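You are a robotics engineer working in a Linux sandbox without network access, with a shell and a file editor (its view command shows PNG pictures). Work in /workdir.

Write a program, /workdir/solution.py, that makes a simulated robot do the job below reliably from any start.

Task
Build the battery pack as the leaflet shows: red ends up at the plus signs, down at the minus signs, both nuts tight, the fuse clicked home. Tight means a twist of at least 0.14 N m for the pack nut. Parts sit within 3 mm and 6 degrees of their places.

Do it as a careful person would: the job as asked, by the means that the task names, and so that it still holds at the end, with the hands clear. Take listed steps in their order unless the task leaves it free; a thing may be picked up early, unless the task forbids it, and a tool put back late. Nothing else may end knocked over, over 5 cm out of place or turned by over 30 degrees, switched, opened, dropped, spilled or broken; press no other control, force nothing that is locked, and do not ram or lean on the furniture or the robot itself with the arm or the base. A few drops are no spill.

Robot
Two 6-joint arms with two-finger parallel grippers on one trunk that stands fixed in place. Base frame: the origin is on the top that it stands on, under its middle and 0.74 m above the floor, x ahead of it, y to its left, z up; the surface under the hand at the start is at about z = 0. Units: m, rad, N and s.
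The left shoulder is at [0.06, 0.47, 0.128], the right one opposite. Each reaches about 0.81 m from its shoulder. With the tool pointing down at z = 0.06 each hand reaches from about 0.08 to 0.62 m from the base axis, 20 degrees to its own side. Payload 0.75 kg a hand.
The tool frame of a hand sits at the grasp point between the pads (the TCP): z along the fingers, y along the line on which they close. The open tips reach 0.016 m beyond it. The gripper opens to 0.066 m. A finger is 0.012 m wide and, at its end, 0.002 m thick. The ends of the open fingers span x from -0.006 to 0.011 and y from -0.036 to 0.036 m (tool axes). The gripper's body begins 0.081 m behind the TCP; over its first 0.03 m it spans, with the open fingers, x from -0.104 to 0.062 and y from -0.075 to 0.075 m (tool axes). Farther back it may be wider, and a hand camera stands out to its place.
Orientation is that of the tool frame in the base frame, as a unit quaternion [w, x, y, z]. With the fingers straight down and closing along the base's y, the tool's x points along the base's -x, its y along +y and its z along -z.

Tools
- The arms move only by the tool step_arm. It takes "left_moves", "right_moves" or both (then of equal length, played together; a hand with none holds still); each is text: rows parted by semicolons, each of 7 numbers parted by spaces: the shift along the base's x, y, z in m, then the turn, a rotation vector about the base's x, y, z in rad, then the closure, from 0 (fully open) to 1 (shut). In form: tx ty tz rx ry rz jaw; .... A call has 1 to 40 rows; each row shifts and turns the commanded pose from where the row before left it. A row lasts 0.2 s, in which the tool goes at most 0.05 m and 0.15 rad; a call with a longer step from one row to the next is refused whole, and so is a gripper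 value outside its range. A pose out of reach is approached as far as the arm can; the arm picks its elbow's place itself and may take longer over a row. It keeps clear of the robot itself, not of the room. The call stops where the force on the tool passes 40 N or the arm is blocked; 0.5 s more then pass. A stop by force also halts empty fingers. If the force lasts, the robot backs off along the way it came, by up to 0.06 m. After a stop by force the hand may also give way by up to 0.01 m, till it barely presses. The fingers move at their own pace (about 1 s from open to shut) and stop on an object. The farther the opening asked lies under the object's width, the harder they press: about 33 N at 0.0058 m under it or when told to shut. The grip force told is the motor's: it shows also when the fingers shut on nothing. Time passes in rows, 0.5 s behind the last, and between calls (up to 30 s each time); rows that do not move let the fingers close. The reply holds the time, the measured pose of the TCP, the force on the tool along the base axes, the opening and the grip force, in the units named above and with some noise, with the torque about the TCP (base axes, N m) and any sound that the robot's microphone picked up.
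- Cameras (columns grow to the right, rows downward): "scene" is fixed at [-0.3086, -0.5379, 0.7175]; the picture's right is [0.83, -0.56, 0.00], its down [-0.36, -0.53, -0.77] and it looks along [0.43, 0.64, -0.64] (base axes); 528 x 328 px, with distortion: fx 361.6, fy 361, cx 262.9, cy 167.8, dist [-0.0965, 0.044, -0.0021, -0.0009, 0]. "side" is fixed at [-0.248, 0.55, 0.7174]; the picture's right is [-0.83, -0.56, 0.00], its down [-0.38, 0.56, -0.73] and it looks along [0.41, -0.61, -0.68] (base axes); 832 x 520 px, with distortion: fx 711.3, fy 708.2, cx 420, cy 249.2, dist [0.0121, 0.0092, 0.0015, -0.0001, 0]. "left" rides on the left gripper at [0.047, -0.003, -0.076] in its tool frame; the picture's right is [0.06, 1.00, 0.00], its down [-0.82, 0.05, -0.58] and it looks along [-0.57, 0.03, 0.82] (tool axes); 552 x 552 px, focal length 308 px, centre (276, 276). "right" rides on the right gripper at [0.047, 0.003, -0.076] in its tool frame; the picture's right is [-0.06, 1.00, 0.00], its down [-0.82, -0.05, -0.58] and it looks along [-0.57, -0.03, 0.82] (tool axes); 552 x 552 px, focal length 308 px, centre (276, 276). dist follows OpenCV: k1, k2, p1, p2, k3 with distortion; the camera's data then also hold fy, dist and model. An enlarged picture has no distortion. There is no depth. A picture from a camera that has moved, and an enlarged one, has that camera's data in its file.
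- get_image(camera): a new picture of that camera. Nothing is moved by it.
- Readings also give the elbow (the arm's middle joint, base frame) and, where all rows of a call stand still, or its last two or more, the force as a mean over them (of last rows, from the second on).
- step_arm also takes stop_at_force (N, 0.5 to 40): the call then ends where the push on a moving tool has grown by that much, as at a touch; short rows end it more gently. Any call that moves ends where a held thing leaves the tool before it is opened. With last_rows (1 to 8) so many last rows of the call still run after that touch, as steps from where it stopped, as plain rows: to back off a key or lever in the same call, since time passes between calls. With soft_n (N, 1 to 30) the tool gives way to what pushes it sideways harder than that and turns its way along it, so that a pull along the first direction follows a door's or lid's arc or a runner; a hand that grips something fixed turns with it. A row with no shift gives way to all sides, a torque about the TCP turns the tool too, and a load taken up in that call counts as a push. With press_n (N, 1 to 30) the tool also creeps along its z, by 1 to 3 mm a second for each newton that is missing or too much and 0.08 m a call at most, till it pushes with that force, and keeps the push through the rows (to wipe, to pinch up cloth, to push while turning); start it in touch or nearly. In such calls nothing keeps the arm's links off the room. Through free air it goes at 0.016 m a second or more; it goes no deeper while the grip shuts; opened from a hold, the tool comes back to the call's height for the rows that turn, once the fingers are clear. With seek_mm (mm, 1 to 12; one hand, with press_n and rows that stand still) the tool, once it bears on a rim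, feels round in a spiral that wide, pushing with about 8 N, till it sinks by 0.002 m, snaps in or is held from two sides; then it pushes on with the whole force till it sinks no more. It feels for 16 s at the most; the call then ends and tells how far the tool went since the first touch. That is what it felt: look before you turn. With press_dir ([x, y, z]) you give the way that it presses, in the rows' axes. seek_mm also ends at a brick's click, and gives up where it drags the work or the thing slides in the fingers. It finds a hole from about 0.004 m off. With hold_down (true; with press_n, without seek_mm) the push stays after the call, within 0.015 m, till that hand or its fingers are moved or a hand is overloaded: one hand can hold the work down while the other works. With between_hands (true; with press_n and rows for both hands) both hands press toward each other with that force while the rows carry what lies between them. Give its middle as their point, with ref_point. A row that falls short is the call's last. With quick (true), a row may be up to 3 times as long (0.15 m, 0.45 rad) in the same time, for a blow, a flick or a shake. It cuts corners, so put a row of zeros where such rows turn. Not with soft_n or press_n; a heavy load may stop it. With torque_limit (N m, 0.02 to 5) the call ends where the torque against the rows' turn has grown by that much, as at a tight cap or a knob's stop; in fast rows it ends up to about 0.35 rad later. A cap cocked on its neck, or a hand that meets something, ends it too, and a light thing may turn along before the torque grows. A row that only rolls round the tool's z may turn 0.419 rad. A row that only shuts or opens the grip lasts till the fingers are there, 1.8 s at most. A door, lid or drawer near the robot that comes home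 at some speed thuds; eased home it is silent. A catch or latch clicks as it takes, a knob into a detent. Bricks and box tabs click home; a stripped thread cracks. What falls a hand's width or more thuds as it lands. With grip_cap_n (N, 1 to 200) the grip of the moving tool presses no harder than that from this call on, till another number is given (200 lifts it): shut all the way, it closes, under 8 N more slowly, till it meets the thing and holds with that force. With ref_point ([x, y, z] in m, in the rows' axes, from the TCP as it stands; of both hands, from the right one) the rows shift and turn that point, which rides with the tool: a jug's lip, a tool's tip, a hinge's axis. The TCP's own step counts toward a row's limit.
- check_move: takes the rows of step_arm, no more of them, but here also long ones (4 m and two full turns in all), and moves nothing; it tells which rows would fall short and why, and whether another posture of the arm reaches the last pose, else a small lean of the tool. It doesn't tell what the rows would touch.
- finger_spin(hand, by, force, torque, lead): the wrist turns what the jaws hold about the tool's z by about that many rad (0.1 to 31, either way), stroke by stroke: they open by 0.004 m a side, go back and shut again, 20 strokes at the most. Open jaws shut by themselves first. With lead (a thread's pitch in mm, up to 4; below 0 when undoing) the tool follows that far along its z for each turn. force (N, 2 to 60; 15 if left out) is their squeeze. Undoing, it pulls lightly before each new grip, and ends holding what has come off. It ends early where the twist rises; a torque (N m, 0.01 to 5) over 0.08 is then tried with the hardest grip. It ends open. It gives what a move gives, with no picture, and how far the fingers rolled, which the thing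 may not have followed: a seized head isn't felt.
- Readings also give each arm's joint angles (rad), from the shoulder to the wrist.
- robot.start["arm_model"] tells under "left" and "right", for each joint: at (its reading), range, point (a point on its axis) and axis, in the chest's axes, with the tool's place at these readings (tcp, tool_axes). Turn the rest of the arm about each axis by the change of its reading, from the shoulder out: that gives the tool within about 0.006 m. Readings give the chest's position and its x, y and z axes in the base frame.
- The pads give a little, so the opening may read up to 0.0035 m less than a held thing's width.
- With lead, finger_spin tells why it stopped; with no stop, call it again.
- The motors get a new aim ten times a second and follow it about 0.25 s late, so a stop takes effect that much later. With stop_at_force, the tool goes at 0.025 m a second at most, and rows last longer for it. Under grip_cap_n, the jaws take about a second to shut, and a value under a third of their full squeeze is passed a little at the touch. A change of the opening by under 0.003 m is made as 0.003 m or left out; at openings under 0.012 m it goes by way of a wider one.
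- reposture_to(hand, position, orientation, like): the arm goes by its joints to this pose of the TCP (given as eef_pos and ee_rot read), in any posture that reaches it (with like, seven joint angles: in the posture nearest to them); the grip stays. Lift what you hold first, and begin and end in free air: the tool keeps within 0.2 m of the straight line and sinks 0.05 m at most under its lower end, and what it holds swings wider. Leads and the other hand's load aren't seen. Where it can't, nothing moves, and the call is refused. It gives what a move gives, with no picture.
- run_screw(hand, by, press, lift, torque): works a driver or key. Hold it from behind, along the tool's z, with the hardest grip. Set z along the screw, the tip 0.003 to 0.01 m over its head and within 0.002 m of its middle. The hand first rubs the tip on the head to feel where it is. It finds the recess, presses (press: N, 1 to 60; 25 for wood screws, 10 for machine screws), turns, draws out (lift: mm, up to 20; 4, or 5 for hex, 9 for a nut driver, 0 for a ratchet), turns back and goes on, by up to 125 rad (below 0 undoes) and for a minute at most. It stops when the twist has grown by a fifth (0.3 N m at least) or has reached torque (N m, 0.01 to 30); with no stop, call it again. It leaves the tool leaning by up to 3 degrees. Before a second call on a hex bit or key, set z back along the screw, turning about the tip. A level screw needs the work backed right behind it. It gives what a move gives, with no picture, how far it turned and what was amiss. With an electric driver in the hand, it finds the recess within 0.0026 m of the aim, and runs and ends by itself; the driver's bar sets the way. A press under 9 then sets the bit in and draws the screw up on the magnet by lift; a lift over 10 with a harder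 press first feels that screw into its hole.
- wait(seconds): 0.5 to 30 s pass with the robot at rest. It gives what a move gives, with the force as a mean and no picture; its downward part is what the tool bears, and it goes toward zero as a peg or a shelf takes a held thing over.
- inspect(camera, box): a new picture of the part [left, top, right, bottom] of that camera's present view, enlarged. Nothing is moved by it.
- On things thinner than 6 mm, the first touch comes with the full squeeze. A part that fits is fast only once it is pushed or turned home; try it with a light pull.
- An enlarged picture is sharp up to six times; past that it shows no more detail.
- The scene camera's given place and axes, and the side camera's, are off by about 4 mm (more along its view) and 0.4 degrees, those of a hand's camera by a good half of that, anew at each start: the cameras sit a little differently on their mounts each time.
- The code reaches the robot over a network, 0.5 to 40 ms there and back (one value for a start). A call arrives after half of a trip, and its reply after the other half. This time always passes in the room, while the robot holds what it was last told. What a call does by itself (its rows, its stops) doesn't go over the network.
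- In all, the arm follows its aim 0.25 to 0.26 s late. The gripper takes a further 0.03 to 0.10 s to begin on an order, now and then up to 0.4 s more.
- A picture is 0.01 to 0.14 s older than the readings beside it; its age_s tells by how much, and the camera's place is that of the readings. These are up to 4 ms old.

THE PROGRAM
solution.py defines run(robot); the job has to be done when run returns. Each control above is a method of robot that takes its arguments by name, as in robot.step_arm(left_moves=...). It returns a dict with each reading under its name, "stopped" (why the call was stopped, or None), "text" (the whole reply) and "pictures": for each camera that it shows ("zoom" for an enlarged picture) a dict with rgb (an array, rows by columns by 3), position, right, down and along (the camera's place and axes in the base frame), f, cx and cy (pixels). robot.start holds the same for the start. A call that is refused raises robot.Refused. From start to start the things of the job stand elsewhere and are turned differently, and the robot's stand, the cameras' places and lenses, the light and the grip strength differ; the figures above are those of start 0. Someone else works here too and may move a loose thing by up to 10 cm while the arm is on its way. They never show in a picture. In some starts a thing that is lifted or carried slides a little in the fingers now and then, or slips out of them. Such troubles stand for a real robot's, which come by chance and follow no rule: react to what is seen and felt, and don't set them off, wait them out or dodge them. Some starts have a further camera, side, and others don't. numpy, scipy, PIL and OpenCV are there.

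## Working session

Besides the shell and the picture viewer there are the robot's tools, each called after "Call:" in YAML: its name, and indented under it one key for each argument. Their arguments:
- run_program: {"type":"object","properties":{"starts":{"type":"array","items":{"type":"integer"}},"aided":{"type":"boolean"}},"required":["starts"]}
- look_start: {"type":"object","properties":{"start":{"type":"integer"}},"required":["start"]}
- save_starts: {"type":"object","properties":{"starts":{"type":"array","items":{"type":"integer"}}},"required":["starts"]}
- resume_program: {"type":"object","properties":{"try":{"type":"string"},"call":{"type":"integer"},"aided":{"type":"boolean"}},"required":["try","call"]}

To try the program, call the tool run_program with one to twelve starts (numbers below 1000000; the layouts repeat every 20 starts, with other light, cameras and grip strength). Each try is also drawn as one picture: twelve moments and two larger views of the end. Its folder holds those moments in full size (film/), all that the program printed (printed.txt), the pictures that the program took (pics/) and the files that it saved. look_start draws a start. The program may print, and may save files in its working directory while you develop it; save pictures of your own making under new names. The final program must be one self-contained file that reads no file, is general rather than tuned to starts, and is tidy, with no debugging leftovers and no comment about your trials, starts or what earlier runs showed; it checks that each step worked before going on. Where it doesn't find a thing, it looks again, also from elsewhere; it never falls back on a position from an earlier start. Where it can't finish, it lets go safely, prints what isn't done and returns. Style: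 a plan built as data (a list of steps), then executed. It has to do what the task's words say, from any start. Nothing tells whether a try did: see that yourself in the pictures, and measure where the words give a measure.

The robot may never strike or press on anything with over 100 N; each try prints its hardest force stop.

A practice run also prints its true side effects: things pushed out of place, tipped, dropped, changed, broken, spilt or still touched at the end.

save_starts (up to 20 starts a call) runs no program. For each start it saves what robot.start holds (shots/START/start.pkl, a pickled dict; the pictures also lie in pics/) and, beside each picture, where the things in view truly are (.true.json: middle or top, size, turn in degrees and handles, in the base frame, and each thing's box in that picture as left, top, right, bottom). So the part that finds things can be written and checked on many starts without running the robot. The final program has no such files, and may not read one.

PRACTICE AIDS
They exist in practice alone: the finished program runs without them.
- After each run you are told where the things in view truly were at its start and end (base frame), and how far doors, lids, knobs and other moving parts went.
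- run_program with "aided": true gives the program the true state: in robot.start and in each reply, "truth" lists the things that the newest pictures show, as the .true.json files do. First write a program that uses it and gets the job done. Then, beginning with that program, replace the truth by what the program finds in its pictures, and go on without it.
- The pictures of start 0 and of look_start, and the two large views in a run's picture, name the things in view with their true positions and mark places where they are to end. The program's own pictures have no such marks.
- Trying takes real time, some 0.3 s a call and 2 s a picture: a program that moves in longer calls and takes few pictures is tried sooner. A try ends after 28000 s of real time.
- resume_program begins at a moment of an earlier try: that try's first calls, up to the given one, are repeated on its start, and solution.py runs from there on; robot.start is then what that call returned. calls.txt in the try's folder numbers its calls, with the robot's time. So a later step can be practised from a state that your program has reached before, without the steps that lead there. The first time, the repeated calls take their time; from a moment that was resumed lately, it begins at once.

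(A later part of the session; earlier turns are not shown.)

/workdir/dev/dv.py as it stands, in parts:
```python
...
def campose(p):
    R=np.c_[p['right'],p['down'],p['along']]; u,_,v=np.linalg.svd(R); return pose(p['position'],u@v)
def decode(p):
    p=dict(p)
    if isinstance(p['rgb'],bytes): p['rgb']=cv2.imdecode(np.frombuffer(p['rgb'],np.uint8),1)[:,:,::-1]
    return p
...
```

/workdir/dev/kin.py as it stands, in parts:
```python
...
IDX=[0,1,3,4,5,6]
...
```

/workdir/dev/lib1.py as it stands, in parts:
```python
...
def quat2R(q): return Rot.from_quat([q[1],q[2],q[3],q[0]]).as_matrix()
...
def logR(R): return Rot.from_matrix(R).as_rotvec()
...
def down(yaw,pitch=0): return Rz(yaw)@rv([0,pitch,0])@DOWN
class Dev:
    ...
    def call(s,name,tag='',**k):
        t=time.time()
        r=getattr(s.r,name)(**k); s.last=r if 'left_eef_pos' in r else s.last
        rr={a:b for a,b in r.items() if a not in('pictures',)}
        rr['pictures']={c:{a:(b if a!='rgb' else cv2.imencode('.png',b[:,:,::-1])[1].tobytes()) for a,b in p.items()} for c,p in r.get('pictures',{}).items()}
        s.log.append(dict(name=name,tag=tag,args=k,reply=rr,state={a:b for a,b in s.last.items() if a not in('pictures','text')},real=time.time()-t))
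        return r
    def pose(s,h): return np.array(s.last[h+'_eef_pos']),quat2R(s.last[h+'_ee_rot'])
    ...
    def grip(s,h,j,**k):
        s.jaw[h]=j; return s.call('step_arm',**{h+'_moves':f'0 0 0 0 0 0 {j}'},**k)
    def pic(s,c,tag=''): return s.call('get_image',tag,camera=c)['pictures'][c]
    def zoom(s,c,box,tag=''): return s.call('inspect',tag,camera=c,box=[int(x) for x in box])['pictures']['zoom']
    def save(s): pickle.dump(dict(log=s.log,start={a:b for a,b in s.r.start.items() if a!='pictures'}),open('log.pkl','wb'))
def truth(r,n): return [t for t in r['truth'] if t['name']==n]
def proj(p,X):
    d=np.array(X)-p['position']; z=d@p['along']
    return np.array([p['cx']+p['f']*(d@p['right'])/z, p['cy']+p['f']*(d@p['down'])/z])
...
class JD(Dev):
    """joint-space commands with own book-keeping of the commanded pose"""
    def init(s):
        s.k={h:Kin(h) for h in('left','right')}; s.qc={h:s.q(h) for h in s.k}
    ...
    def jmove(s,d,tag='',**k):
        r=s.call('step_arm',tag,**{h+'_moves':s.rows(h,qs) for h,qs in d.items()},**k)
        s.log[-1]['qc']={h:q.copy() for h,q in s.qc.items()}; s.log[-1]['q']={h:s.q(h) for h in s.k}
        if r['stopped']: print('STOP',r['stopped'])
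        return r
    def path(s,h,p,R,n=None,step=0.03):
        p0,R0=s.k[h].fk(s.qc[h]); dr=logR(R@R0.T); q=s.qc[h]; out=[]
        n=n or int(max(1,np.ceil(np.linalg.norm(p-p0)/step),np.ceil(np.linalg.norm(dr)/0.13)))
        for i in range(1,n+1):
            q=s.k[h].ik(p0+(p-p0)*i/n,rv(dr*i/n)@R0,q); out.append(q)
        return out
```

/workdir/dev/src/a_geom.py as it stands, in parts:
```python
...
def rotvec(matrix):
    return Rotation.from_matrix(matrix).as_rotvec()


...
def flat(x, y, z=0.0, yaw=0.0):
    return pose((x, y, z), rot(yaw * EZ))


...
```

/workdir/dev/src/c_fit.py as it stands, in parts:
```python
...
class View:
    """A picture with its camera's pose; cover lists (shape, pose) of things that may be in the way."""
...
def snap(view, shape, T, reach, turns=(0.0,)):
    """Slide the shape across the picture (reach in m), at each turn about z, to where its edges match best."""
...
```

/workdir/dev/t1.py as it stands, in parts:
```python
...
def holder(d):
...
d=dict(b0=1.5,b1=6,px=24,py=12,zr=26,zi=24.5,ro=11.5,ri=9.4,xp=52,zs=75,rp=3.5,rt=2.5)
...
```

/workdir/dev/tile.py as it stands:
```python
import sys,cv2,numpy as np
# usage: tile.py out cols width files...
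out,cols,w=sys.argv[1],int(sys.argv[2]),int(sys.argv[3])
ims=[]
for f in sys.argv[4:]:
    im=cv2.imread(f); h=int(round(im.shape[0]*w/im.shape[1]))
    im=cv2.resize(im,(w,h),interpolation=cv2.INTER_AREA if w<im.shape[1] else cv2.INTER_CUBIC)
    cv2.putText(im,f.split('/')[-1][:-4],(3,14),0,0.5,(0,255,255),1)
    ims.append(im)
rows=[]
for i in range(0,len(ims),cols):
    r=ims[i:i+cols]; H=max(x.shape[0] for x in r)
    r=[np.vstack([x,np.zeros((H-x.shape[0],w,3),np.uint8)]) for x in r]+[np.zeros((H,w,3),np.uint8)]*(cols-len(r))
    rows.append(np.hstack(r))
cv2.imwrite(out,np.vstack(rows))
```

View /workdir/dev/t.png

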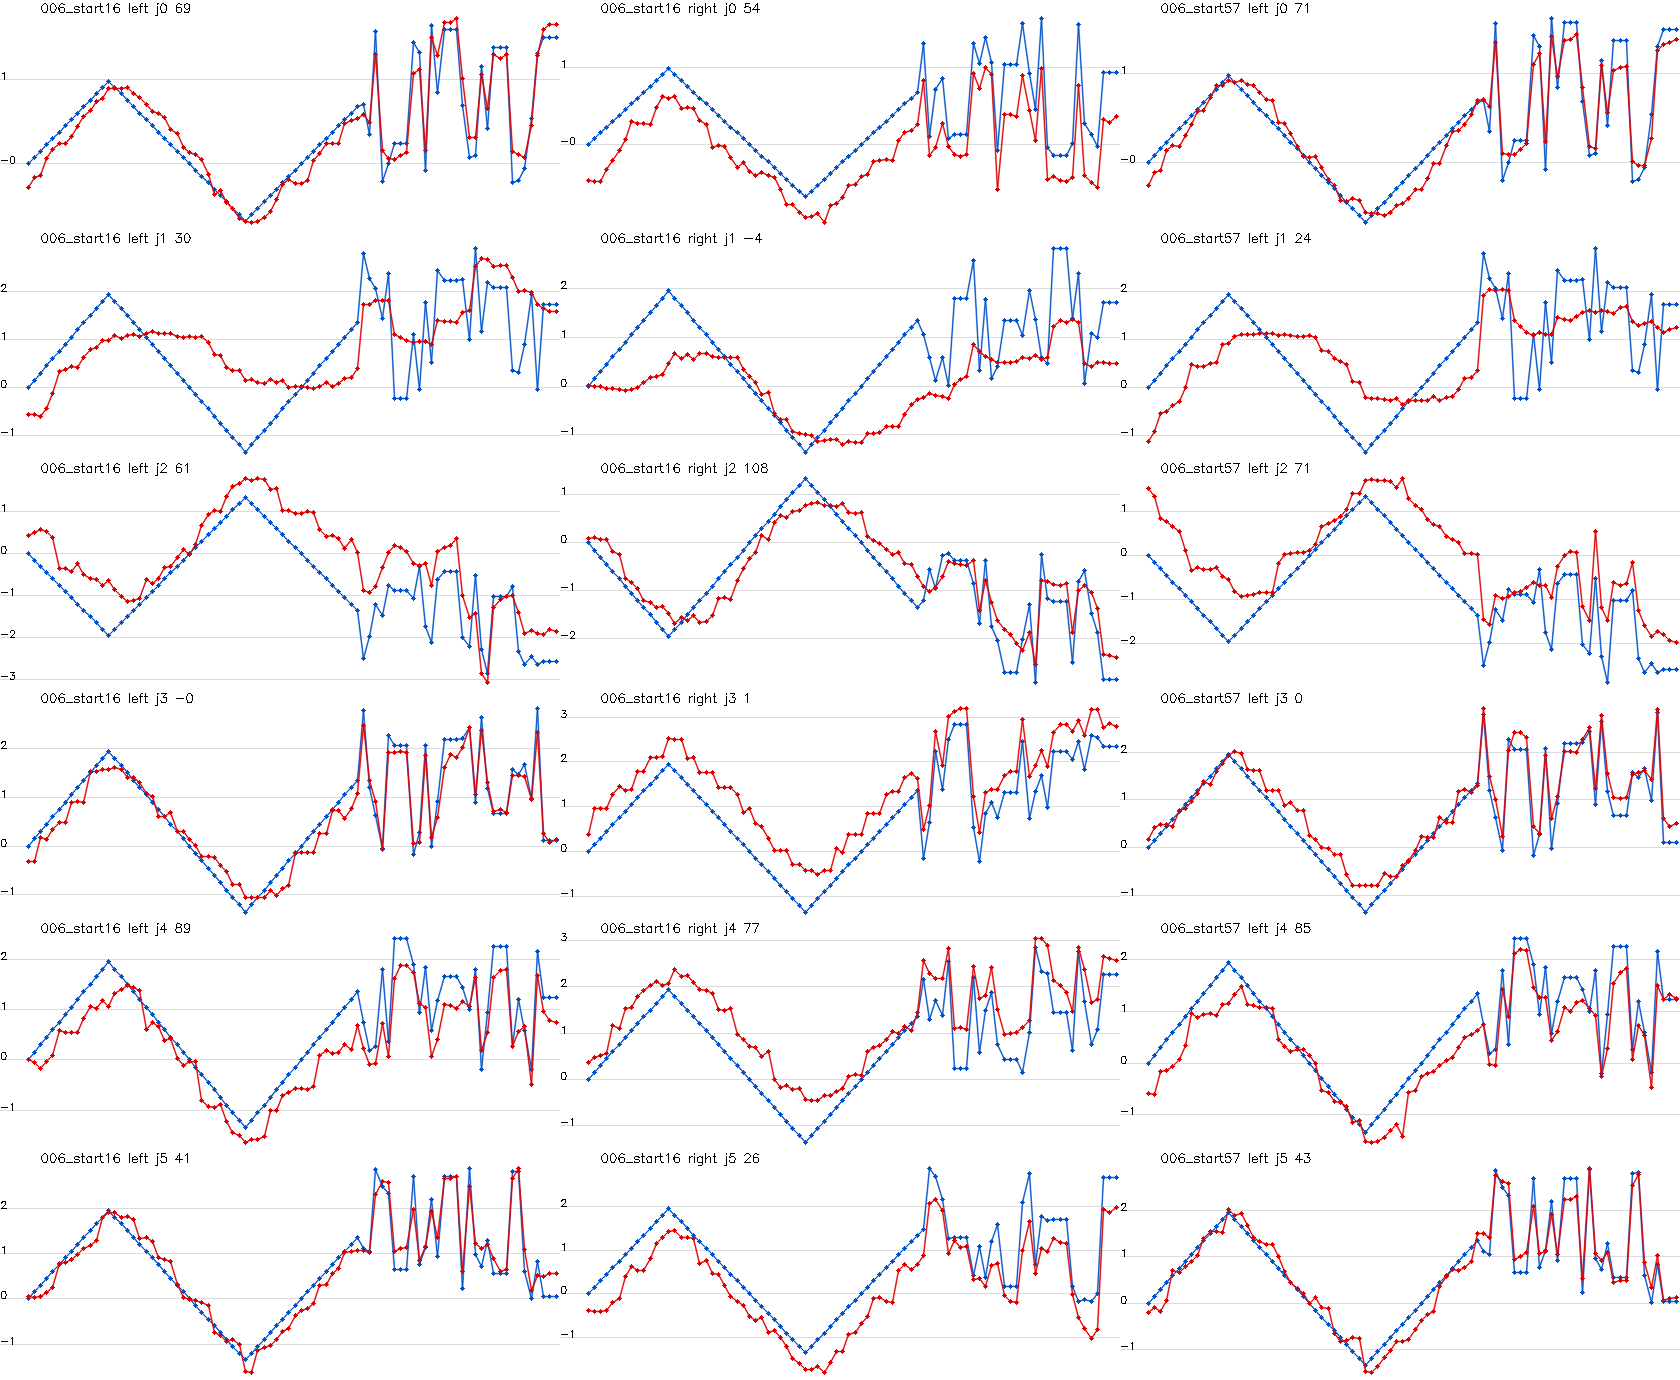

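```bash
cd /workdir/dev; cat > t4.py <<'E'
from t1 import *
from kin import Kin,IDX,quat2R
d.update(b0=0.5,b1=4.8,ro=12.1,ri=9.3,zi=24.6,zs=72,rp=3.4)
S=holder(d); out={}
for run,T0 in [('006_start16',flat(0.238,-0.002,0.001,115*DEG)),('006_start57',flat(0.213,0.014,0.001,-18*DEG))]:
  L=pickle.load(open(f'../runs/{run}/log.pkl','rb'))['log']; res=[]
  for l in L:
    if l['name']!='get_image': continue
    h=l['args']['camera']; p=decode(l['reply']['pictures'][h]); v=View(p,campose(p))
    T=snap(v,S,T0,0.03,np.radians([-3,0,3])); F=fit([v],S,T,[.03]*3+[.1]*3,reaches=(6,6,4,4,3,2,2))
    C=T0@inv(F.pose)@v.camera; st=l['state']
    TCP=pose(st[h+'_eef_pos'],quat2R(st[h+'_ee_rot'])); M=inv(TCP)@v.camera
    res.append(dict(h=h,tag=l['tag'],cam=v.camera,F=F.pose,info=F.information,share=F.share,st=st,M=M,T0=T0))
    if run=='006_start57' and (l['tag']!='stair' or len(res)%2): print(h,l['tag'],round(F.share,2),F.count,((C@inv(M))[:3,3]-TCP[:3,3])*1e3,np.degrees(rotvec(C[:3,:3]@v.camera[:3,:3].T)),np.degrees(st[h+'_joint angles'])[IDX].round(1))
  out[run]=res
  for h in('left','right'):
    Ms=[r['M'] for r in res if r['h']==h]; print(h,np.mean([m[:3,3] for m in Ms],0)*1e3,np.mean([rotvec(m[:3,:3]) for m in Ms],0).round(4).tolist(),np.degrees(np.std([rotvec(m[:3,:3]) for m in Ms],0)))
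pickle.dump(out,open('r4.pkl','wb'))
E
python3 t4.py
```

```text
left [ 47.16  -2.42 -75.68] [-0.4889, -0.462, 1.4584] [0.05 0.06 0.04]
right [ 46.68   2.57 -75.84] [-0.4686, -0.4968, 1.5744] [0.07 0.05 0.06]
left stair 0.94 410 [-7.49 -8.79 -0.01] [-2.17  1.84 -3.33] [71.4 24.6 70.4  0.6 85.1 42.7]
left stair 0.96 450 [-9.52 -8.34  0.27] [-2.41  1.05 -3.33] [71.7 25.1 69.8  1.  85.5 43.6]
left stair 0.92 432 [-9.02 -8.2   0.32] [-2.51  1.25 -3.32] [72.1 25.9 68.8  1.6 86.5 44.2]
left stair 0.88 417 [-9.79 -8.12  0.42] [-2.62  1.14 -3.26] [72.4 26.4 68.6  2.2 86.8 44.9]
left stair 0.91 430 [-9.37 -7.87  0.48] [-2.57  1.25 -3.33] [72.4 26.6 68.3  1.8 86.7 44.4]
left stair 0.87 408 [-8.01 -8.9   0.19] [-2.15  1.9  -3.2 ] [72.  26.6 68.9  1.4 86.1 43.9]
left stair 0.94 389 [-9.5  -8.28  0.27] [-2.44  1.21 -3.26] [71.6 26.5 69.2  0.9 85.8 43.2]
left stair 0.95 391 [-9.59 -8.03  0.36] [-2.36  1.2  -3.33] [71.3 26.3 69.8  0.2 85.1 42.7]
left stair 0.9 422 [-10.84  -6.66   0.23] [-2.94  0.57 -3.64] [71.1 25.6 70.6 -0.5 84.4 42. ]
left stair 0.87 407 [-11.43  -6.85   0.01] [-2.85  0.2  -3.5 ] [70.9 25.3 70.8 -0.6 84.1 41.5]
left stair 0.9 422 [-11.11  -6.79   0.29] [-2.97  0.39 -3.57] [71.  25.2 70.7 -0.2 84.3 42. ]
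left stair 0.93 408 [-9.26 -7.74  0.28] [-2.52  1.09 -3.4 ] [71.3 25.2 70.   0.4 85.3 42.6]
left stair 0.95 446 [-9.85 -8.05  0.18] [-2.41  1.01 -3.4 ] [71.9 25.2 69.6  0.7 85.6 43.6]
left stair 0.9 424 [-9.33 -7.98  0.48] [-2.53  1.15 -3.35] [72.2 25.8 69.2  1.5 86.2 44.4]
left rand 0.88 415 [-11.19  -7.24   0.7 ] [-2.85  0.34 -3.39] [72.1 27.5 67.6  1.7 85.5 44.3]
left rand 0.94 409 [-10.3   -8.32   0.24] [-2.54  1.07 -3.34] [71.6 27.5 68.2  0.4 86.9 45.5]
left rand 0.92 435 [-9.1  -8.28  0.41] [-2.62  1.28 -3.27] [71.6 26.8 68.4  2.6 87.6 43.9]
left rand 0.91 430 [-9.47 -8.09 -0.09] [-2.54  1.28 -3.37] [72.7 26.5 68.6  0.5 86.8 44. ]
left rand 0.91 431 [-9.83 -7.75  0.3 ] [-2.58  1.12 -3.36] [73.  26.5 68.2  0.7 86.  44.9]
left rand 0.89 423 [-9.95 -7.56  0.34] [-2.7   1.17 -3.24] [72.9 26.9 69.1  2.2 86.7 45.2]
left rand 0.87 411 [-7.67 -8.74  0.27] [-2.41  1.79 -3.2 ] [71.7 27.  67.7  2.8 86.6 45.8]
left rand 0.87 410 [-9.49 -7.93  0.69] [-2.58  1.   -3.21] [72.6 27.  68.   2.9 85.3 43.8]
left rand 0.91 426 [-9.4  -8.01  0.19] [-2.67  1.37 -3.32] [72.6 27.  68.5  1.3 87.2 43.4]
left rand 0.95 448 [-9.37 -7.8   0.57] [-2.57  0.95 -3.35] [71.5 26.8 67.8  1.7 86.4 45.6]
left rand 0.95 446 [-9.62 -7.81  0.73] [-2.5   0.9  -3.21] [71.8 26.7 67.4  1.6 85.1 43.1]
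left rand 0.93 439 [-9.85 -7.81  0.41] [-2.49  1.17 -3.38] [72.9 26.6 67.4  0.7 86.8 43. ]
left wide 0.86 387 [-10.39  -4.75  -0.12] [-2.62  0.46 -2.95] [ 65.1   4.7  98.    1.2  79.2 -25. ]
left wide 0.83 375 [-11.67  -5.31  -0.03] [-2.56  0.27 -3.41] [ 62.5  -3.3  90.9   1.2  94.8 -27.3]
left wide 0.81 364 [-13.03 -12.96   0.53] [-1.4   0.73 -3.44] [ 73.7   4.   70.6   0.6 105.3  27.7]
left wide 0.86 387 [-7.98 -2.77  2.12] [-2.62 -1.43 -2.06] [ 61.2  -4.6 111.8  14.3  54.8 -35.4]
left wide 0.68 307 [-1.47  0.81  3.23] [-0.6  -3.56  0.14] [ 44.1 -18.3 138.6  55.5  40.4 -84.2]
left wide 0.7 298 [0.61 3.78 0.15] [ 0.68 -3.96  1.59] [  24.5  -22.6  152.1   86.3   59.  -122.9]
left wide 0.85 381 [-6.12 -1.17  2.23] [-2.64 -2.27 -1.39] [ 56.7 -12.4 115.1  25.1  51.  -44.7]
left wide 0.7 317 [-9.92 -8.06  0.52] [-2.45  0.68 -3.16] [66.6  6.1 97.   0.4 76.7 37.8]
left wide 0.94 366 [-6.81 -9.33  0.54] [-2.52  0.79 -3.19] [67.2  6.2 96.8 -0.5 77.  95.5]
left wide 0.5 233 [-12.82 -17.92   2.5 ] [ 0.66 -0.25 -1.87] [ 74.8   6.6  96.1  -0.5  77.2 103.3]
left wide 0.76 336 [-12.08  -7.01   1.18] [-1.94  1.41 -3.09] [ 81.2   2.8 102.3   0.6  76.   24. ]
left wide 0.85 383 [-8.34 -3.37 -0.  ] [-2.64  0.31 -3.15] [ 58.6   7.2  91.6   1.2  82.6 -55.7]
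left wide 0.88 399 [-9.77 -4.26  0.17] [-2.56  0.9  -3.36] [ 71.   24.7  69.9   1.2  86.1 -18.9]
left wide 0.92 415 [-8.67 -9.11  0.45] [-2.48  0.98 -3.38] [71.4 24.7 70.  -0.2 84.9 71.2]
right wide 0.89 403 [ 6.29  0.41 -5.92] [-3.02 -4.9   4.59] [ 66.9   7.7  92.6   1.   80.5 -23. ]
right wide 0.8 360 [ 8.92  1.98 -3.42] [-3.68 -4.52  3.43] [ 64.8   1.7  85.5   1.   95.  -25.2]
right wide 0.67 304 [ 5.8   4.49 -4.83] [-2.41 -4.72  1.81] [ 74.9   9.7  63.2   0.5 107.1  28.8]
right wide 0.9 407 [  0.08   1.06 -10.59] [-3.2  -5.4   5.02] [ 63.1   0.4 106.6  13.3  54.9 -32.5]
right wide 0.69 314 [ -9.54   4.1  -12.88] [-4.32 -4.5   6.3 ] [ 49.4 -14.2 135.   55.   36.3 -80.1]
right wide 0.18 78 [ -8.54 -10.38 -13.68] [ 3.18 -1.53  6.48] [  32.2  -18.7  149.7   92.4   53.  -124.7]
right wide 0.87 394 [ -0.8    2.69 -12.66] [-3.68 -5.32  4.75] [ 59.5  -8.  111.1  23.6  49.3 -41.7]
right wide 0.68 286 [ 3.98  3.61 -6.01] [-3.04 -4.96  4.61] [68.1 10.8 90.6  0.3 78.3 39.2]
right wide 0.65 159 [13.1  -0.15 -9.3 ] [-0.13 -1.62  5.07] [68.5 11.  90.2 -0.5 78.7 97.2]
right wide 0.81 353 [ 5.03  6.93 -7.27] [-2.21 -5.37  4.44] [ 75.8  11.7  89.2  -0.7  79.  104.7]
right wide 0.86 389 [ 4.51  2.76 -8.17] [-1.19 -5.66  4.77] [81.6  8.1 95.9  0.8 77.  24.5]
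right wide 0.86 387 [ 5.89 -2.22 -8.07] [-2.73 -4.93  4.17] [ 60.5  11.9  85.4   1.   83.7 -54.2]
right wide 0.69 310 [ 7.85  0.55 -7.91] [-1.83 -2.92  3.68] [ 72.   31.2  59.5   1.1  89.9 -18. ]
right wide 0.88 401 [ 1.6   4.96 -7.74] [-2.41 -5.31  3.39] [72.6 31.2 59.4 -0.3 89.3 72.5]
left [ 46.71  -2.57 -75.64] [-0.4894, -0.4622, 1.4597] [0.06 0.05 0.05]
right [ 47.03   2.45 -76.07] [-0.4681, -0.4973, 1.5748] [0.06 0.06 0.04]
```

```bash
cd /workdir; cat > dev/e3.py <<'E'
def run(robot):
    d=JD(robot); d.init(); t0=time.time(); np.set_printoptions(precision=1,suppress=True,linewidth=200)
    H=np.array(truth(robot.start,'cell holder')[0]['centre']); H[2]=0
    def go(h,p,R,tag='go'):
        qs=d.path(h,np.array(p),R); d.jmove({h:qs+qs[-1:]},tag)
    if robot.start['left_eef_pos'][1]>0.22:   # start 6: jitter tests
        go('right',[0.25,-0.2,0.16],down(0.5)); go('left',H+[0,0.0,0.15],down(-0.5))
        def both(rows,**k):
            t=';'.join(' '.join(f'{x:.7f}' for x in r)+' 0' for r in rows)
            d.call('step_arm','j',left_moves=t,right_moves=t,**k)
            return np.r_[np.concatenate([np.r_[np.array(d.last[h+'_eef_pos'])*1e3,np.degrees(logR(d.pose(h)[1]@down(0).T))] for h in('left','right')])]
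        def test(name,seqs,n,**k):
            o=[]
            for i in range(n):
                for s in seqs: r=both(s,**k)
                o.append(r)
            o=np.array(o); print(name); print((o-o[0]).T[[0,1,2,3,4,6,7,8]],'std',np.round(o[1:].std(0),2).tolist())
        Z=[0]*6
        test('zero',[[Z]],6)
        test('tiny',[[[1e-5,0,0,0,0,0]]],10)
        test('0.3mm updown',[[[0,0,3e-4,0,0,0],[0,0,-3e-4,0,0,0]]],10)
        test('10mm updown',[[[0,0,.01,0,0,0],Z,[0,0,-.01,0,0,0]]],10)
        test('10mm updown hold',[[[0,0,.01,0,0,0],Z,[0,0,-.01,0,0,0],Z,Z]],10)
        test('20mm updown slow',[[[0,0,.02,0,0,0],Z]+[[0,0,-.002,0,0,0]]*10],8)
        test('circle',[[[.01,0,0,0,0,0],[0,.01,0,0,0,0],[-.01,0,0,0,0,0],[0,-.01,0,0,0,0]]],10)
    else:
        go('left',[0.2,0.3,0.25],down(0))
        go('right',[0.1,-0.25,0.12],down(3.1-1.57)); go('right',[0.05,-0.22,0.1],down(2.6))
        for j in(0,.3,.6,.8,1): d.grip('right',j); d.pic('right','fingers'); 
        d.zoom('right',[200,150,352,302],'fingers'); d.grip('right',0)
        go('right',[0.2,-0.2,0.15],down(1)); 
        for n in('contact plate','protection board','blade fuse','pack nut'):
            c=np.array(truth(robot.start,n)[0]['centre'])
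            for yaw,pit,z in((0,0,.05),(1.3,0,.05),(2.2,0,.06),(-1.0,0,.05),(1.57,-.7,.05)):
                R=down(yaw,pit); go('right',c-R[:,2]*z,R); p=d.pic('right',n)
                if n in('blade fuse','pack nut','protection board'):
                    u=np.clip(proj(p,c),100,452); d.zoom('right',[*(u-100),*(u+100)],n)
        # look at the right gripper with the left camera
        go('right',[0.22,-0.04,0.17],down(0)); go('left',[0.22,0.2,0.2],down(-1.57,-1.0)); go('left',[0.22,0.12,0.2],down(-1.57,-1.0))
        for yaw in(0,1.57,-1.57,0.8):
            go('right',[0.22,-0.04,0.17],down(yaw)); d.pic('left','grip'); d.pic('side','grip')
    print('real',time.time()-t0,len(d.log))
    d.save()
E
cat dev/lib1.py dev/e3.py > solution.py
```

```text
(no output)
```

Call:
run_program:
  starts: [6,12]
  aided: true

```text
start 6: the program ran to its end; ended at 88 s after 66 calls; force stops 0; side effects: none; picture: runs/007_start6/film.png
truly, at the start (base frame, m): cell holder middle [0.231, 0.053, 0.047], turned -35.0 degrees; pack cell middle [0.205, 0.305, 0.037], turned -90.0 degrees; pack cell middle [0.205, 0.255, 0.037], turned -90.0 degrees; pack cell middle [0.3, 0.255, 0.037], turned 166.0 degrees; pack cell middle [0.304, 0.322, 0.037], turned -29.0 degrees; pack cell middle [0.241, 0.207, 0.037], turned -25.0 degrees; pack cell middle [0.306, 0.209, 0.037], turned -176.0 degrees; contact plate middle [0.3, -0.14, 0.009], turned -90.0 degrees; protection board middle [0.28, -0.227, 0.014], turned -162.0 degrees; blade fuse middle [0.168, -0.19, 0.014], turned -90.0 degrees; pack nut middle [0.188, -0.126, 0.011], turned 78.0 degrees; pack nut middle [0.236, -0.159, 0.011], turned -169.0 degrees; lid tray middle [0.24, -0.14,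 0.008], turned -90.0 degrees; battery pack leaflet middle [0.482, 0.123, 0.133], turned -93.0 degrees; cell tray middle [0.24, 0.255, 0.009], turned -90.0 degrees
truly, at the end (base frame, m): cell holder middle [0.231, 0.053, 0.047], turned -35.0 degrees; pack cell middle [0.205, 0.305, 0.037], turned -90.0 degrees; pack cell middle [0.205, 0.255, 0.037], turned -90.0 degrees; pack cell middle [0.3, 0.255, 0.037], turned 166.0 degrees; pack cell middle [0.304, 0.322, 0.037], turned -29.0 degrees; pack cell middle [0.241, 0.207, 0.037], turned -25.0 degrees; pack cell middle [0.306, 0.209, 0.037], turned -176.0 degrees; contact plate middle [0.3, -0.14, 0.009], turned -90.0 degrees; protection board middle [0.28, -0.227, 0.014], turned -162.0 degrees; blade fuse middle [0.168, -0.19, 0.014], turned -90.0 degrees; pack nut middle [0.188, -0.126, 0.011], turned 78.0 degrees; pack nut middle [0.236, -0.159, 0.011], turned -169.0 degrees; lid tray middle [0.24, -0.14, 0.008], turned -90.0 degrees; cell tray middle [0.24, 0.255, 0.009], turned -90.0 degrees; battery pack leaflet middle [0.482, 0.123, 0.133], turned -93.0 degrees

[[ 0.   0.1  0.1  0.2  0.2  0.3  0.3  0.4  0.4  0.4]
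 [ 0.  -0.1 -0.1 -0.1 -0.1 -0.1 -0.2 -0.2 -0.2 -0.4]
 [ 0.   0.   0.  -0.1 -0.2 -0.3 -0.3 -0.4 -0.4 -0.6]
 [ 0.   0.   0.   0.   0.   0.   0.   0.   0.   0. ]
 [ 0.   0.   0.   0.   0.   0.   0.   0.   0.   0. ]
 [ 0.   0.   0.1 -0.3 -0.4 -0.4 -0.5 -0.5 -0.5 -0.5]
 [ 0.   0.1  0.1  0.5  0.7  0.8  0.8  0.8  0.8  0.7]
 [ 0.   0.   0.2  0.3  0.7  0.8  0.9  0.9  0.9  1. ]] std [0.12, 0.09, 0.19, 0.0, 0.0, 0.0, 0.22, 0.28, 0.35, 0.05, 0.05, 0.05]
10mm updown
[[ 0.  -0.7 -0.2 -0.3 -0.1 -0.2 -0.2 -0.3  0.   0. ]
 [ 0.   1.2  0.9  1.   0.6  0.8  0.8  1.1 -0.1 -0.1]
 [ 0.  -2.6 -3.3 -3.7 -3.7 -3.3 -3.3 -3.6 -2.  -2.4]
 [ 0.   0.2  0.1  0.1  0.   0.1  0.1  0.1  0.   0. ]
 [ 0.   0.  -0.1  0.   0.  -0.1 -0.1  0.  -0.1 -0.1]
 [ 0.   0.1 -0.6 -0.7 -0.8 -1.5 -1.3 -1.4 -1.  -1. ]
 [ 0.   0.2 -0.5 -0.3  0.1 -0.4 -0.6 -0.6  0.1 -0.2]
 [ 0.   0.  -1.8 -0.7 -0.4 -1.7 -1.  -1.4 -0.1 -0.7]] std [0.2, 0.45, 0.58, 0.07, 0.06, 0.0, 0.46, 0.29, 0.62, 0.04, 0.0, 0.0]
10mm updown hold
[[ 0.   0.2  0.4  0.9  0.5  0.4 -0.1  0.2  0.1  0.2]
 [ 0.  -0.3 -0.6 -1.1 -0.8 -0.4  0.1 -0.2  0.2  0. ]
 [ 0.   0.1  0.9  1.3  0.8 -0.1 -1.4 -0.6 -1.1 -0.9]
 [ 0.  -0.1 -0.1 -0.1 -0.1  0.   0.1  0.1  0.1  0.1]
 [ 0.   0.   0.  -0.1  0.   0.   0.1 -0.   0.1  0.1]
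 [ 0.  -0.1 -0.1 -0.2  0.3  0.3  0.5  0.2  0.5  0.3]
 [ 0.  -0.1 -0.1 -0.2  0.2 -0.1  0.4  0.3  0.7  0.3]
 [ 0.   0.1  0.7  0.5  1.6  1.6  2.3  1.4  2.5  2.2]] std [0.27, 0.41, 0.91, 0.11, 0.07, 0.0, 0.25, 0.28, 0.8, 0.07, 0.08, 0.03]
20mm updown slow
[[ 0.  -0.1  0.7 -0.2 -0.2  0.   0.  -0.1]
 [ 0.   0.2 -1.   0.3  0.7  0.  -0.2 -0.1]
 [ 0.   0.1  2.3  0.5 -0.3  0.2  0.6  0.6]
 [ 0.   0.1 -0.2  0.1  0.1  0.   0.   0. ]
 [ 0.   0.  -0.1  0.   0.1  0.  -0.1 -0.1]
 [ 0.  -0.1 -0.4 -0.6 -0.5 -0.5 -0.4 -0.3]
 [ 0.   0.1  0.  -0.2  0.1  0.2  0.2  0.3]
 [ 0.   0.3 -0.1  0.   0.5  0.3  1.3  0.8]] std [0.29, 0.49, 0.77, 0.11, 0.08, 0.0, 0.15, 0.15, 0.45, 0.08, 0.05, 0.05]
circle
[[ 0.   0.8  0.2  0.5  0.7  0.1  0.8 -0.6  1.2  1.4]
 [ 0.   1.3  0.7  0.9  0.   0.6 -0.7  0.3  0.5  0.6]
 [ 0.  -0.4  0.   0.1  1.2  0.9  2.3 -0.1  1.5  0.4]
 [ 0.   0.1  0.1  0.1  0.   0.1 -0.1  0.1  0.   0. ]
 [ 0.   0.1  0.1  0.1  0.   0.1  0.   0.1  0.   0. ]
 [ 0.   0.5  0.3  0.   0.8  0.5  0.   0.2  2.1  2.3]
 [ 0.   0.5  0.5  0.1 -0.1  0.3  0.3  0.8  0.4  0.4]
 [ 0.  -0.9  0.1  0.1 -1.1 -0.3  0.   0.  -0.1 -0.4]] std [0.57, 0.54, 0.83, 0.08, 0.06, 0.0, 0.82, 0.24, 0.41, 0.05, 0.05, 0.03]
real 135.80657625198364 66

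start 12: the program ran to its end; ended at 60 s after 86 calls; force stops 0; side effects: none; picture: runs/007_start12/film.png
truly, at the start (base frame, m): cell holder middle [0.251, 0.017, 0.047], turned 121.0 degrees; pack cell middle [0.233, 0.259, 0.037], turned 110.0 degrees; pack cell middle [0.281, 0.254, 0.037], turned -84.0 degrees; pack cell middle [0.292, 0.194, 0.037], turned -179.0 degrees; pack cell middle [0.395, 0.283, 0.033], turned -115.0 degrees; pack cell middle [0.379, 0.223, 0.033], turned 54.0 degrees; pack cell middle [0.316, 0.236, 0.037], turned 91.0 degrees; contact plate middle [0.349, -0.188, 0.009], turned -87.0 degrees; protection board middle [0.281, -0.134, 0.018], turned 142.0 degrees; blade fuse middle [0.22, -0.245, 0.014], turned -87.0 degrees; pack nut middle [0.195, -0.119, 0.011], turned 162.0 degrees; pack nut middle [0.217, -0.19, 0.011], turned -87.0 degrees; lid tray middle [0.289, -0.191, 0.008], turned -87.0 degrees; battery pack leaflet middle [0.546, 0.054, 0.133], turned -91.0 degrees; cell tray middle [0.29, 0.205, 0.009], turned -90.0 degrees
truly, at the end (base frame, m): cell holder middle [0.236, 0.007, 0.047], turned 106.0 degrees; pack cell middle [0.233, 0.259, 0.037], turned 110.0 degrees; pack cell middle [0.281, 0.254, 0.037], turned -84.0 degrees; pack cell middle [0.292, 0.194, 0.037], turned -179.0 degrees; pack cell middle [0.395, 0.283, 0.033], turned -115.0 degrees; pack cell middle [0.379, 0.223, 0.033], turned 54.0 degrees; pack cell middle [0.316, 0.236, 0.037], turned 91.0 degrees; contact plate middle [0.349, -0.188, 0.009], turned -87.0 degrees; protection board middle [0.281, -0.134, 0.018], turned 142.0 degrees; blade fuse middle [0.22, -0.245, 0.014], turned -87.0 degrees; pack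 nut middle [0.195, -0.119, 0.011], turned 162.0 degrees; pack nut middle [0.217, -0.19, 0.011], turned -87.0 degrees; lid tray middle [0.289, -0.191, 0.008], turned -87.0 degrees; cell tray middle [0.29, 0.205, 0.009], turned -90.0 degrees; battery pack leaflet middle [0.546, 0.054, 0.133], turned -91.0 degrees
real 146.64028644561768 86
```

```bash
cd /workdir; cat runs/007_start6/printed.txt; cat runs/007_start12/printed.txt; ls runs/007_start12/pics/*png | xargs -n1 basename | tr '\n' ' '
```

```text
zero
[[ 0.   0.   0.   0.   0.   0. ]
 [ 0.  -0.2 -0.2 -0.3 -0.5 -0.6]
 [ 0.   0.   0.2  0.2  0.3  0.3]
 [ 0.   0.   0.   0.  -0.1 -0.1]
 [ 0.   0.  -0.1 -0.1 -0.1 -0.1]
 [ 0.  -0.3 -0.3 -0.4 -0.4 -0.4]
 [ 0.  -0.1 -0.1 -0.2 -0.2 -0.3]
 [ 0.   0.1  0.1  0.1  0.1  0.1]] std [0.0, 0.16, 0.11, 0.06, 0.05, 0.0, 0.05, 0.07, 0.0, 0.0, 0.0, 0.05]
tiny
[[ 0.   0.1  0.1  0.1  0.1  0.1  0.2  0.2  0.2  0.2]
 [ 0.  -0.1 -0.2 -0.3 -0.4 -0.5 -0.5 -0.6 -0.7 -0.8]
 [ 0.   0.1  0.1  0.1  0.1  0.1  0.3  0.3  0.2  0.2]
 [ 0.   0.   0.   0.   0.   0.   0.  -0.1 -0.1 -0.1]
 [ 0.   0.   0.   0.   0.   0.   0.   0.   0.   0. ]
 [ 0.   0.   0.   0.   0.  -0.1 -0.1 -0.1 -0.1 -0.1]
 [ 0.  -0.1 -0.1 -0.1 -0.2 -0.2 -0.2 -0.3 -0.3 -0.3]
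 [ 0.   0.1  0.1  0.1  0.2  0.2  0.2  0.2  0.2  0.2]] std [0.05, 0.22, 0.08, 0.05, 0.0, 0.04, 0.05, 0.08, 0.05, 0.06, 0.0, 0.05]
0.3mm updown
[[ 0.   0.1  0.1  0.2  0.2  0.3  0.3  0.4  0.4  0.4]
 [ 0.  -0.1 -0.1 -0.1 -0.1 -0.1 -0.2 -0.2 -0.2 -0.4]
 [ 0.   0.   0.  -0.1 -0.2 -0.3 -0.3 -0.4 -0.4 -0.6]
 [ 0.   0.   0.   0.   0.   0.   0.   0.   0.   0. ]
 [ 0.   0.   0.   0.   0.   0.   0.   0.   0.   0. ]
 [ 0.   0.   0.1 -0.3 -0.4 -0.4 -0.5 -0.5 -0.5 -0.5]
 [ 0.   0.1  0.1  0.5  0.7  0.8  0.8  0.8  0.8  0.7]
 [ 0.   0.   0.2  0.3  0.7  0.8  0.9  0.9  0.9  1. ]] std [0.12, 0.09, 0.19, 0.0, 0.0, 0.0, 0.22, 0.28, 0.35, 0.05, 0.05, 0.05]
10mm updown
[[ 0.  -0.7 -0.2 -0.3 -0.1 -0.2 -0.2 -0.3  0.   0. ]
 [ 0.   1.2  0.9  1.   0.6  0.8  0.8  1.1 -0.1 -0.1]
 [ 0.  -2.6 -3.3 -3.7 -3.7 -3.3 -3.3 -3.6 -2.  -2.4]
 [ 0.   0.2  0.1  0.1  0.   0.1  0.1  0.1  0.   0. ]
 [ 0.   0.  -0.1  0.   0.  -0.1 -0.1  0.  -0.1 -0.1]
 [ 0.   0.1 -0.6 -0.7 -0.8 -1.5 -1.3 -1.4 -1.  -1. ]
 [ 0.   0.2 -0.5 -0.3  0.1 -0.4 -0.6 -0.6  0.1 -0.2]
 [ 0.   0.  -1.8 -0.7 -0.4 -1.7 -1.  -1.4 -0.1 -0.7]] std [0.2, 0.45, 0.58, 0.07, 0.06, 0.0, 0.46, 0.29, 0.62, 0.04, 0.0, 0.0]
10mm updown hold
[[ 0.   0.2  0.4  0.9  0.5  0.4 -0.1  0.2  0.1  0.2]
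 [ 0.  -0.3 -0.6 -1.1 -0.8 -0.4  0.1 -0.2  0.2  0. ]
 [ 0.   0.1  0.9  1.3  0.8 -0.1 -1.4 -0.6 -1.1 -0.9]
 [ 0.  -0.1 -0.1 -0.1 -0.1  0.   0.1  0.1  0.1  0.1]
 [ 0.   0.   0.  -0.1  0.   0.   0.1 -0.   0.1  0.1]
 [ 0.  -0.1 -0.1 -0.2  0.3  0.3  0.5  0.2  0.5  0.3]
 [ 0.  -0.1 -0.1 -0.2  0.2 -0.1  0.4  0.3  0.7  0.3]
 [ 0.   0.1  0.7  0.5  1.6  1.6  2.3  1.4  2.5  2.2]] std [0.27, 0.41, 0.91, 0.11, 0.07, 0.0, 0.25, 0.28, 0.8, 0.07, 0.08, 0.03]
20mm updown slow
[[ 0.  -0.1  0.7 -0.2 -0.2  0.   0.  -0.1]
 [ 0.   0.2 -1.   0.3  0.7  0.  -0.2 -0.1]
 [ 0.   0.1  2.3  0.5 -0.3  0.2  0.6  0.6]
 [ 0.   0.1 -0.2  0.1  0.1  0.   0.   0. ]
 [ 0.   0.  -0.1  0.   0.1  0.  -0.1 -0.1]
 [ 0.  -0.1 -0.4 -0.6 -0.5 -0.5 -0.4 -0.3]
 [ 0.   0.1  0.  -0.2  0.1  0.2  0.2  0.3]
 [ 0.   0.3 -0.1  0.   0.5  0.3  1.3  0.8]] std [0.29, 0.49, 0.77, 0.11, 0.08, 0.0, 0.15, 0.15, 0.45, 0.08, 0.05, 0.05]
circle
[[ 0.   0.8  0.2  0.5  0.7  0.1  0.8 -0.6  1.2  1.4]
 [ 0.   1.3  0.7  0.9  0.   0.6 -0.7  0.3  0.5  0.6]
 [ 0.  -0.4  0.   0.1  1.2  0.9  2.3 -0.1  1.5  0.4]
 [ 0.   0.1  0.1  0.1  0.   0.1 -0.1  0.1  0.   0. ]
 [ 0.   0.1  0.1  0.1  0.   0.1  0.   0.1  0.   0. ]
 [ 0.   0.5  0.3  0.   0.8  0.5  0.   0.2  2.1  2.3]
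 [ 0.   0.5  0.5  0.1 -0.1  0.3  0.3  0.8  0.4  0.4]
 [ 0.  -0.9  0.1  0.1 -1.1 -0.3  0.   0.  -0.1 -0.4]] std [0.57, 0.54, 0.83, 0.08, 0.06, 0.0, 0.82, 0.24, 0.41, 0.05, 0.05, 0.03]
real 135.80657625198364 66
real 146.64028644561768 86
000_left.png 000_right.png 000_scene.png 000_side.png 006_right.png 008_right.png 010_right.png 012_right.png 014_right.png 015_zoom.png 021_right.png 023_right.png 026_right.png 028_right.png 030_right.png 033_right.png 034_zoom.png 036_right.png 037_zoom.png 040_right.png 041_zoom.png 043_right.png 044_zoom.png 046_right.png 047_zoom.png 049_right.png 050_zoom.png 053_right.png 054_zoom.png 056_right.png 057_zoom.png 059_right.png 060_zoom.png 062_right.png 063_zoom.png 065_right.png 066_zoom.png 068_right.png 069_zoom.png 072_right.png 073_zoom.png 075_right.png 076_zoom.png 078_right.png 079_zoom.png 085_left.png 086_side.png 088_left.png 089_side.png 091_left.png 092_side.png 095_left.png 096_side.png 
```

```bash
cd /workdir/runs/007_start12/pics; python3 /workdir/dev/tile.py /workdir/dev/t.png 3 552 006_right.png 012_right.png 015_zoom.png 085_left.png 088_left.png 091_left.png; python3 /workdir/dev/tile.py /workdir/dev/t2.png 4 450 021_right.png 026_right.png 034_zoom.png 037_zoom.png 047_zoom.png 050_zoom.png 054_zoom.png 063_zoom.png 066_zoom.png 069_zoom.png 079_zoom.png 046_right.png
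```

```text
(no output)
```

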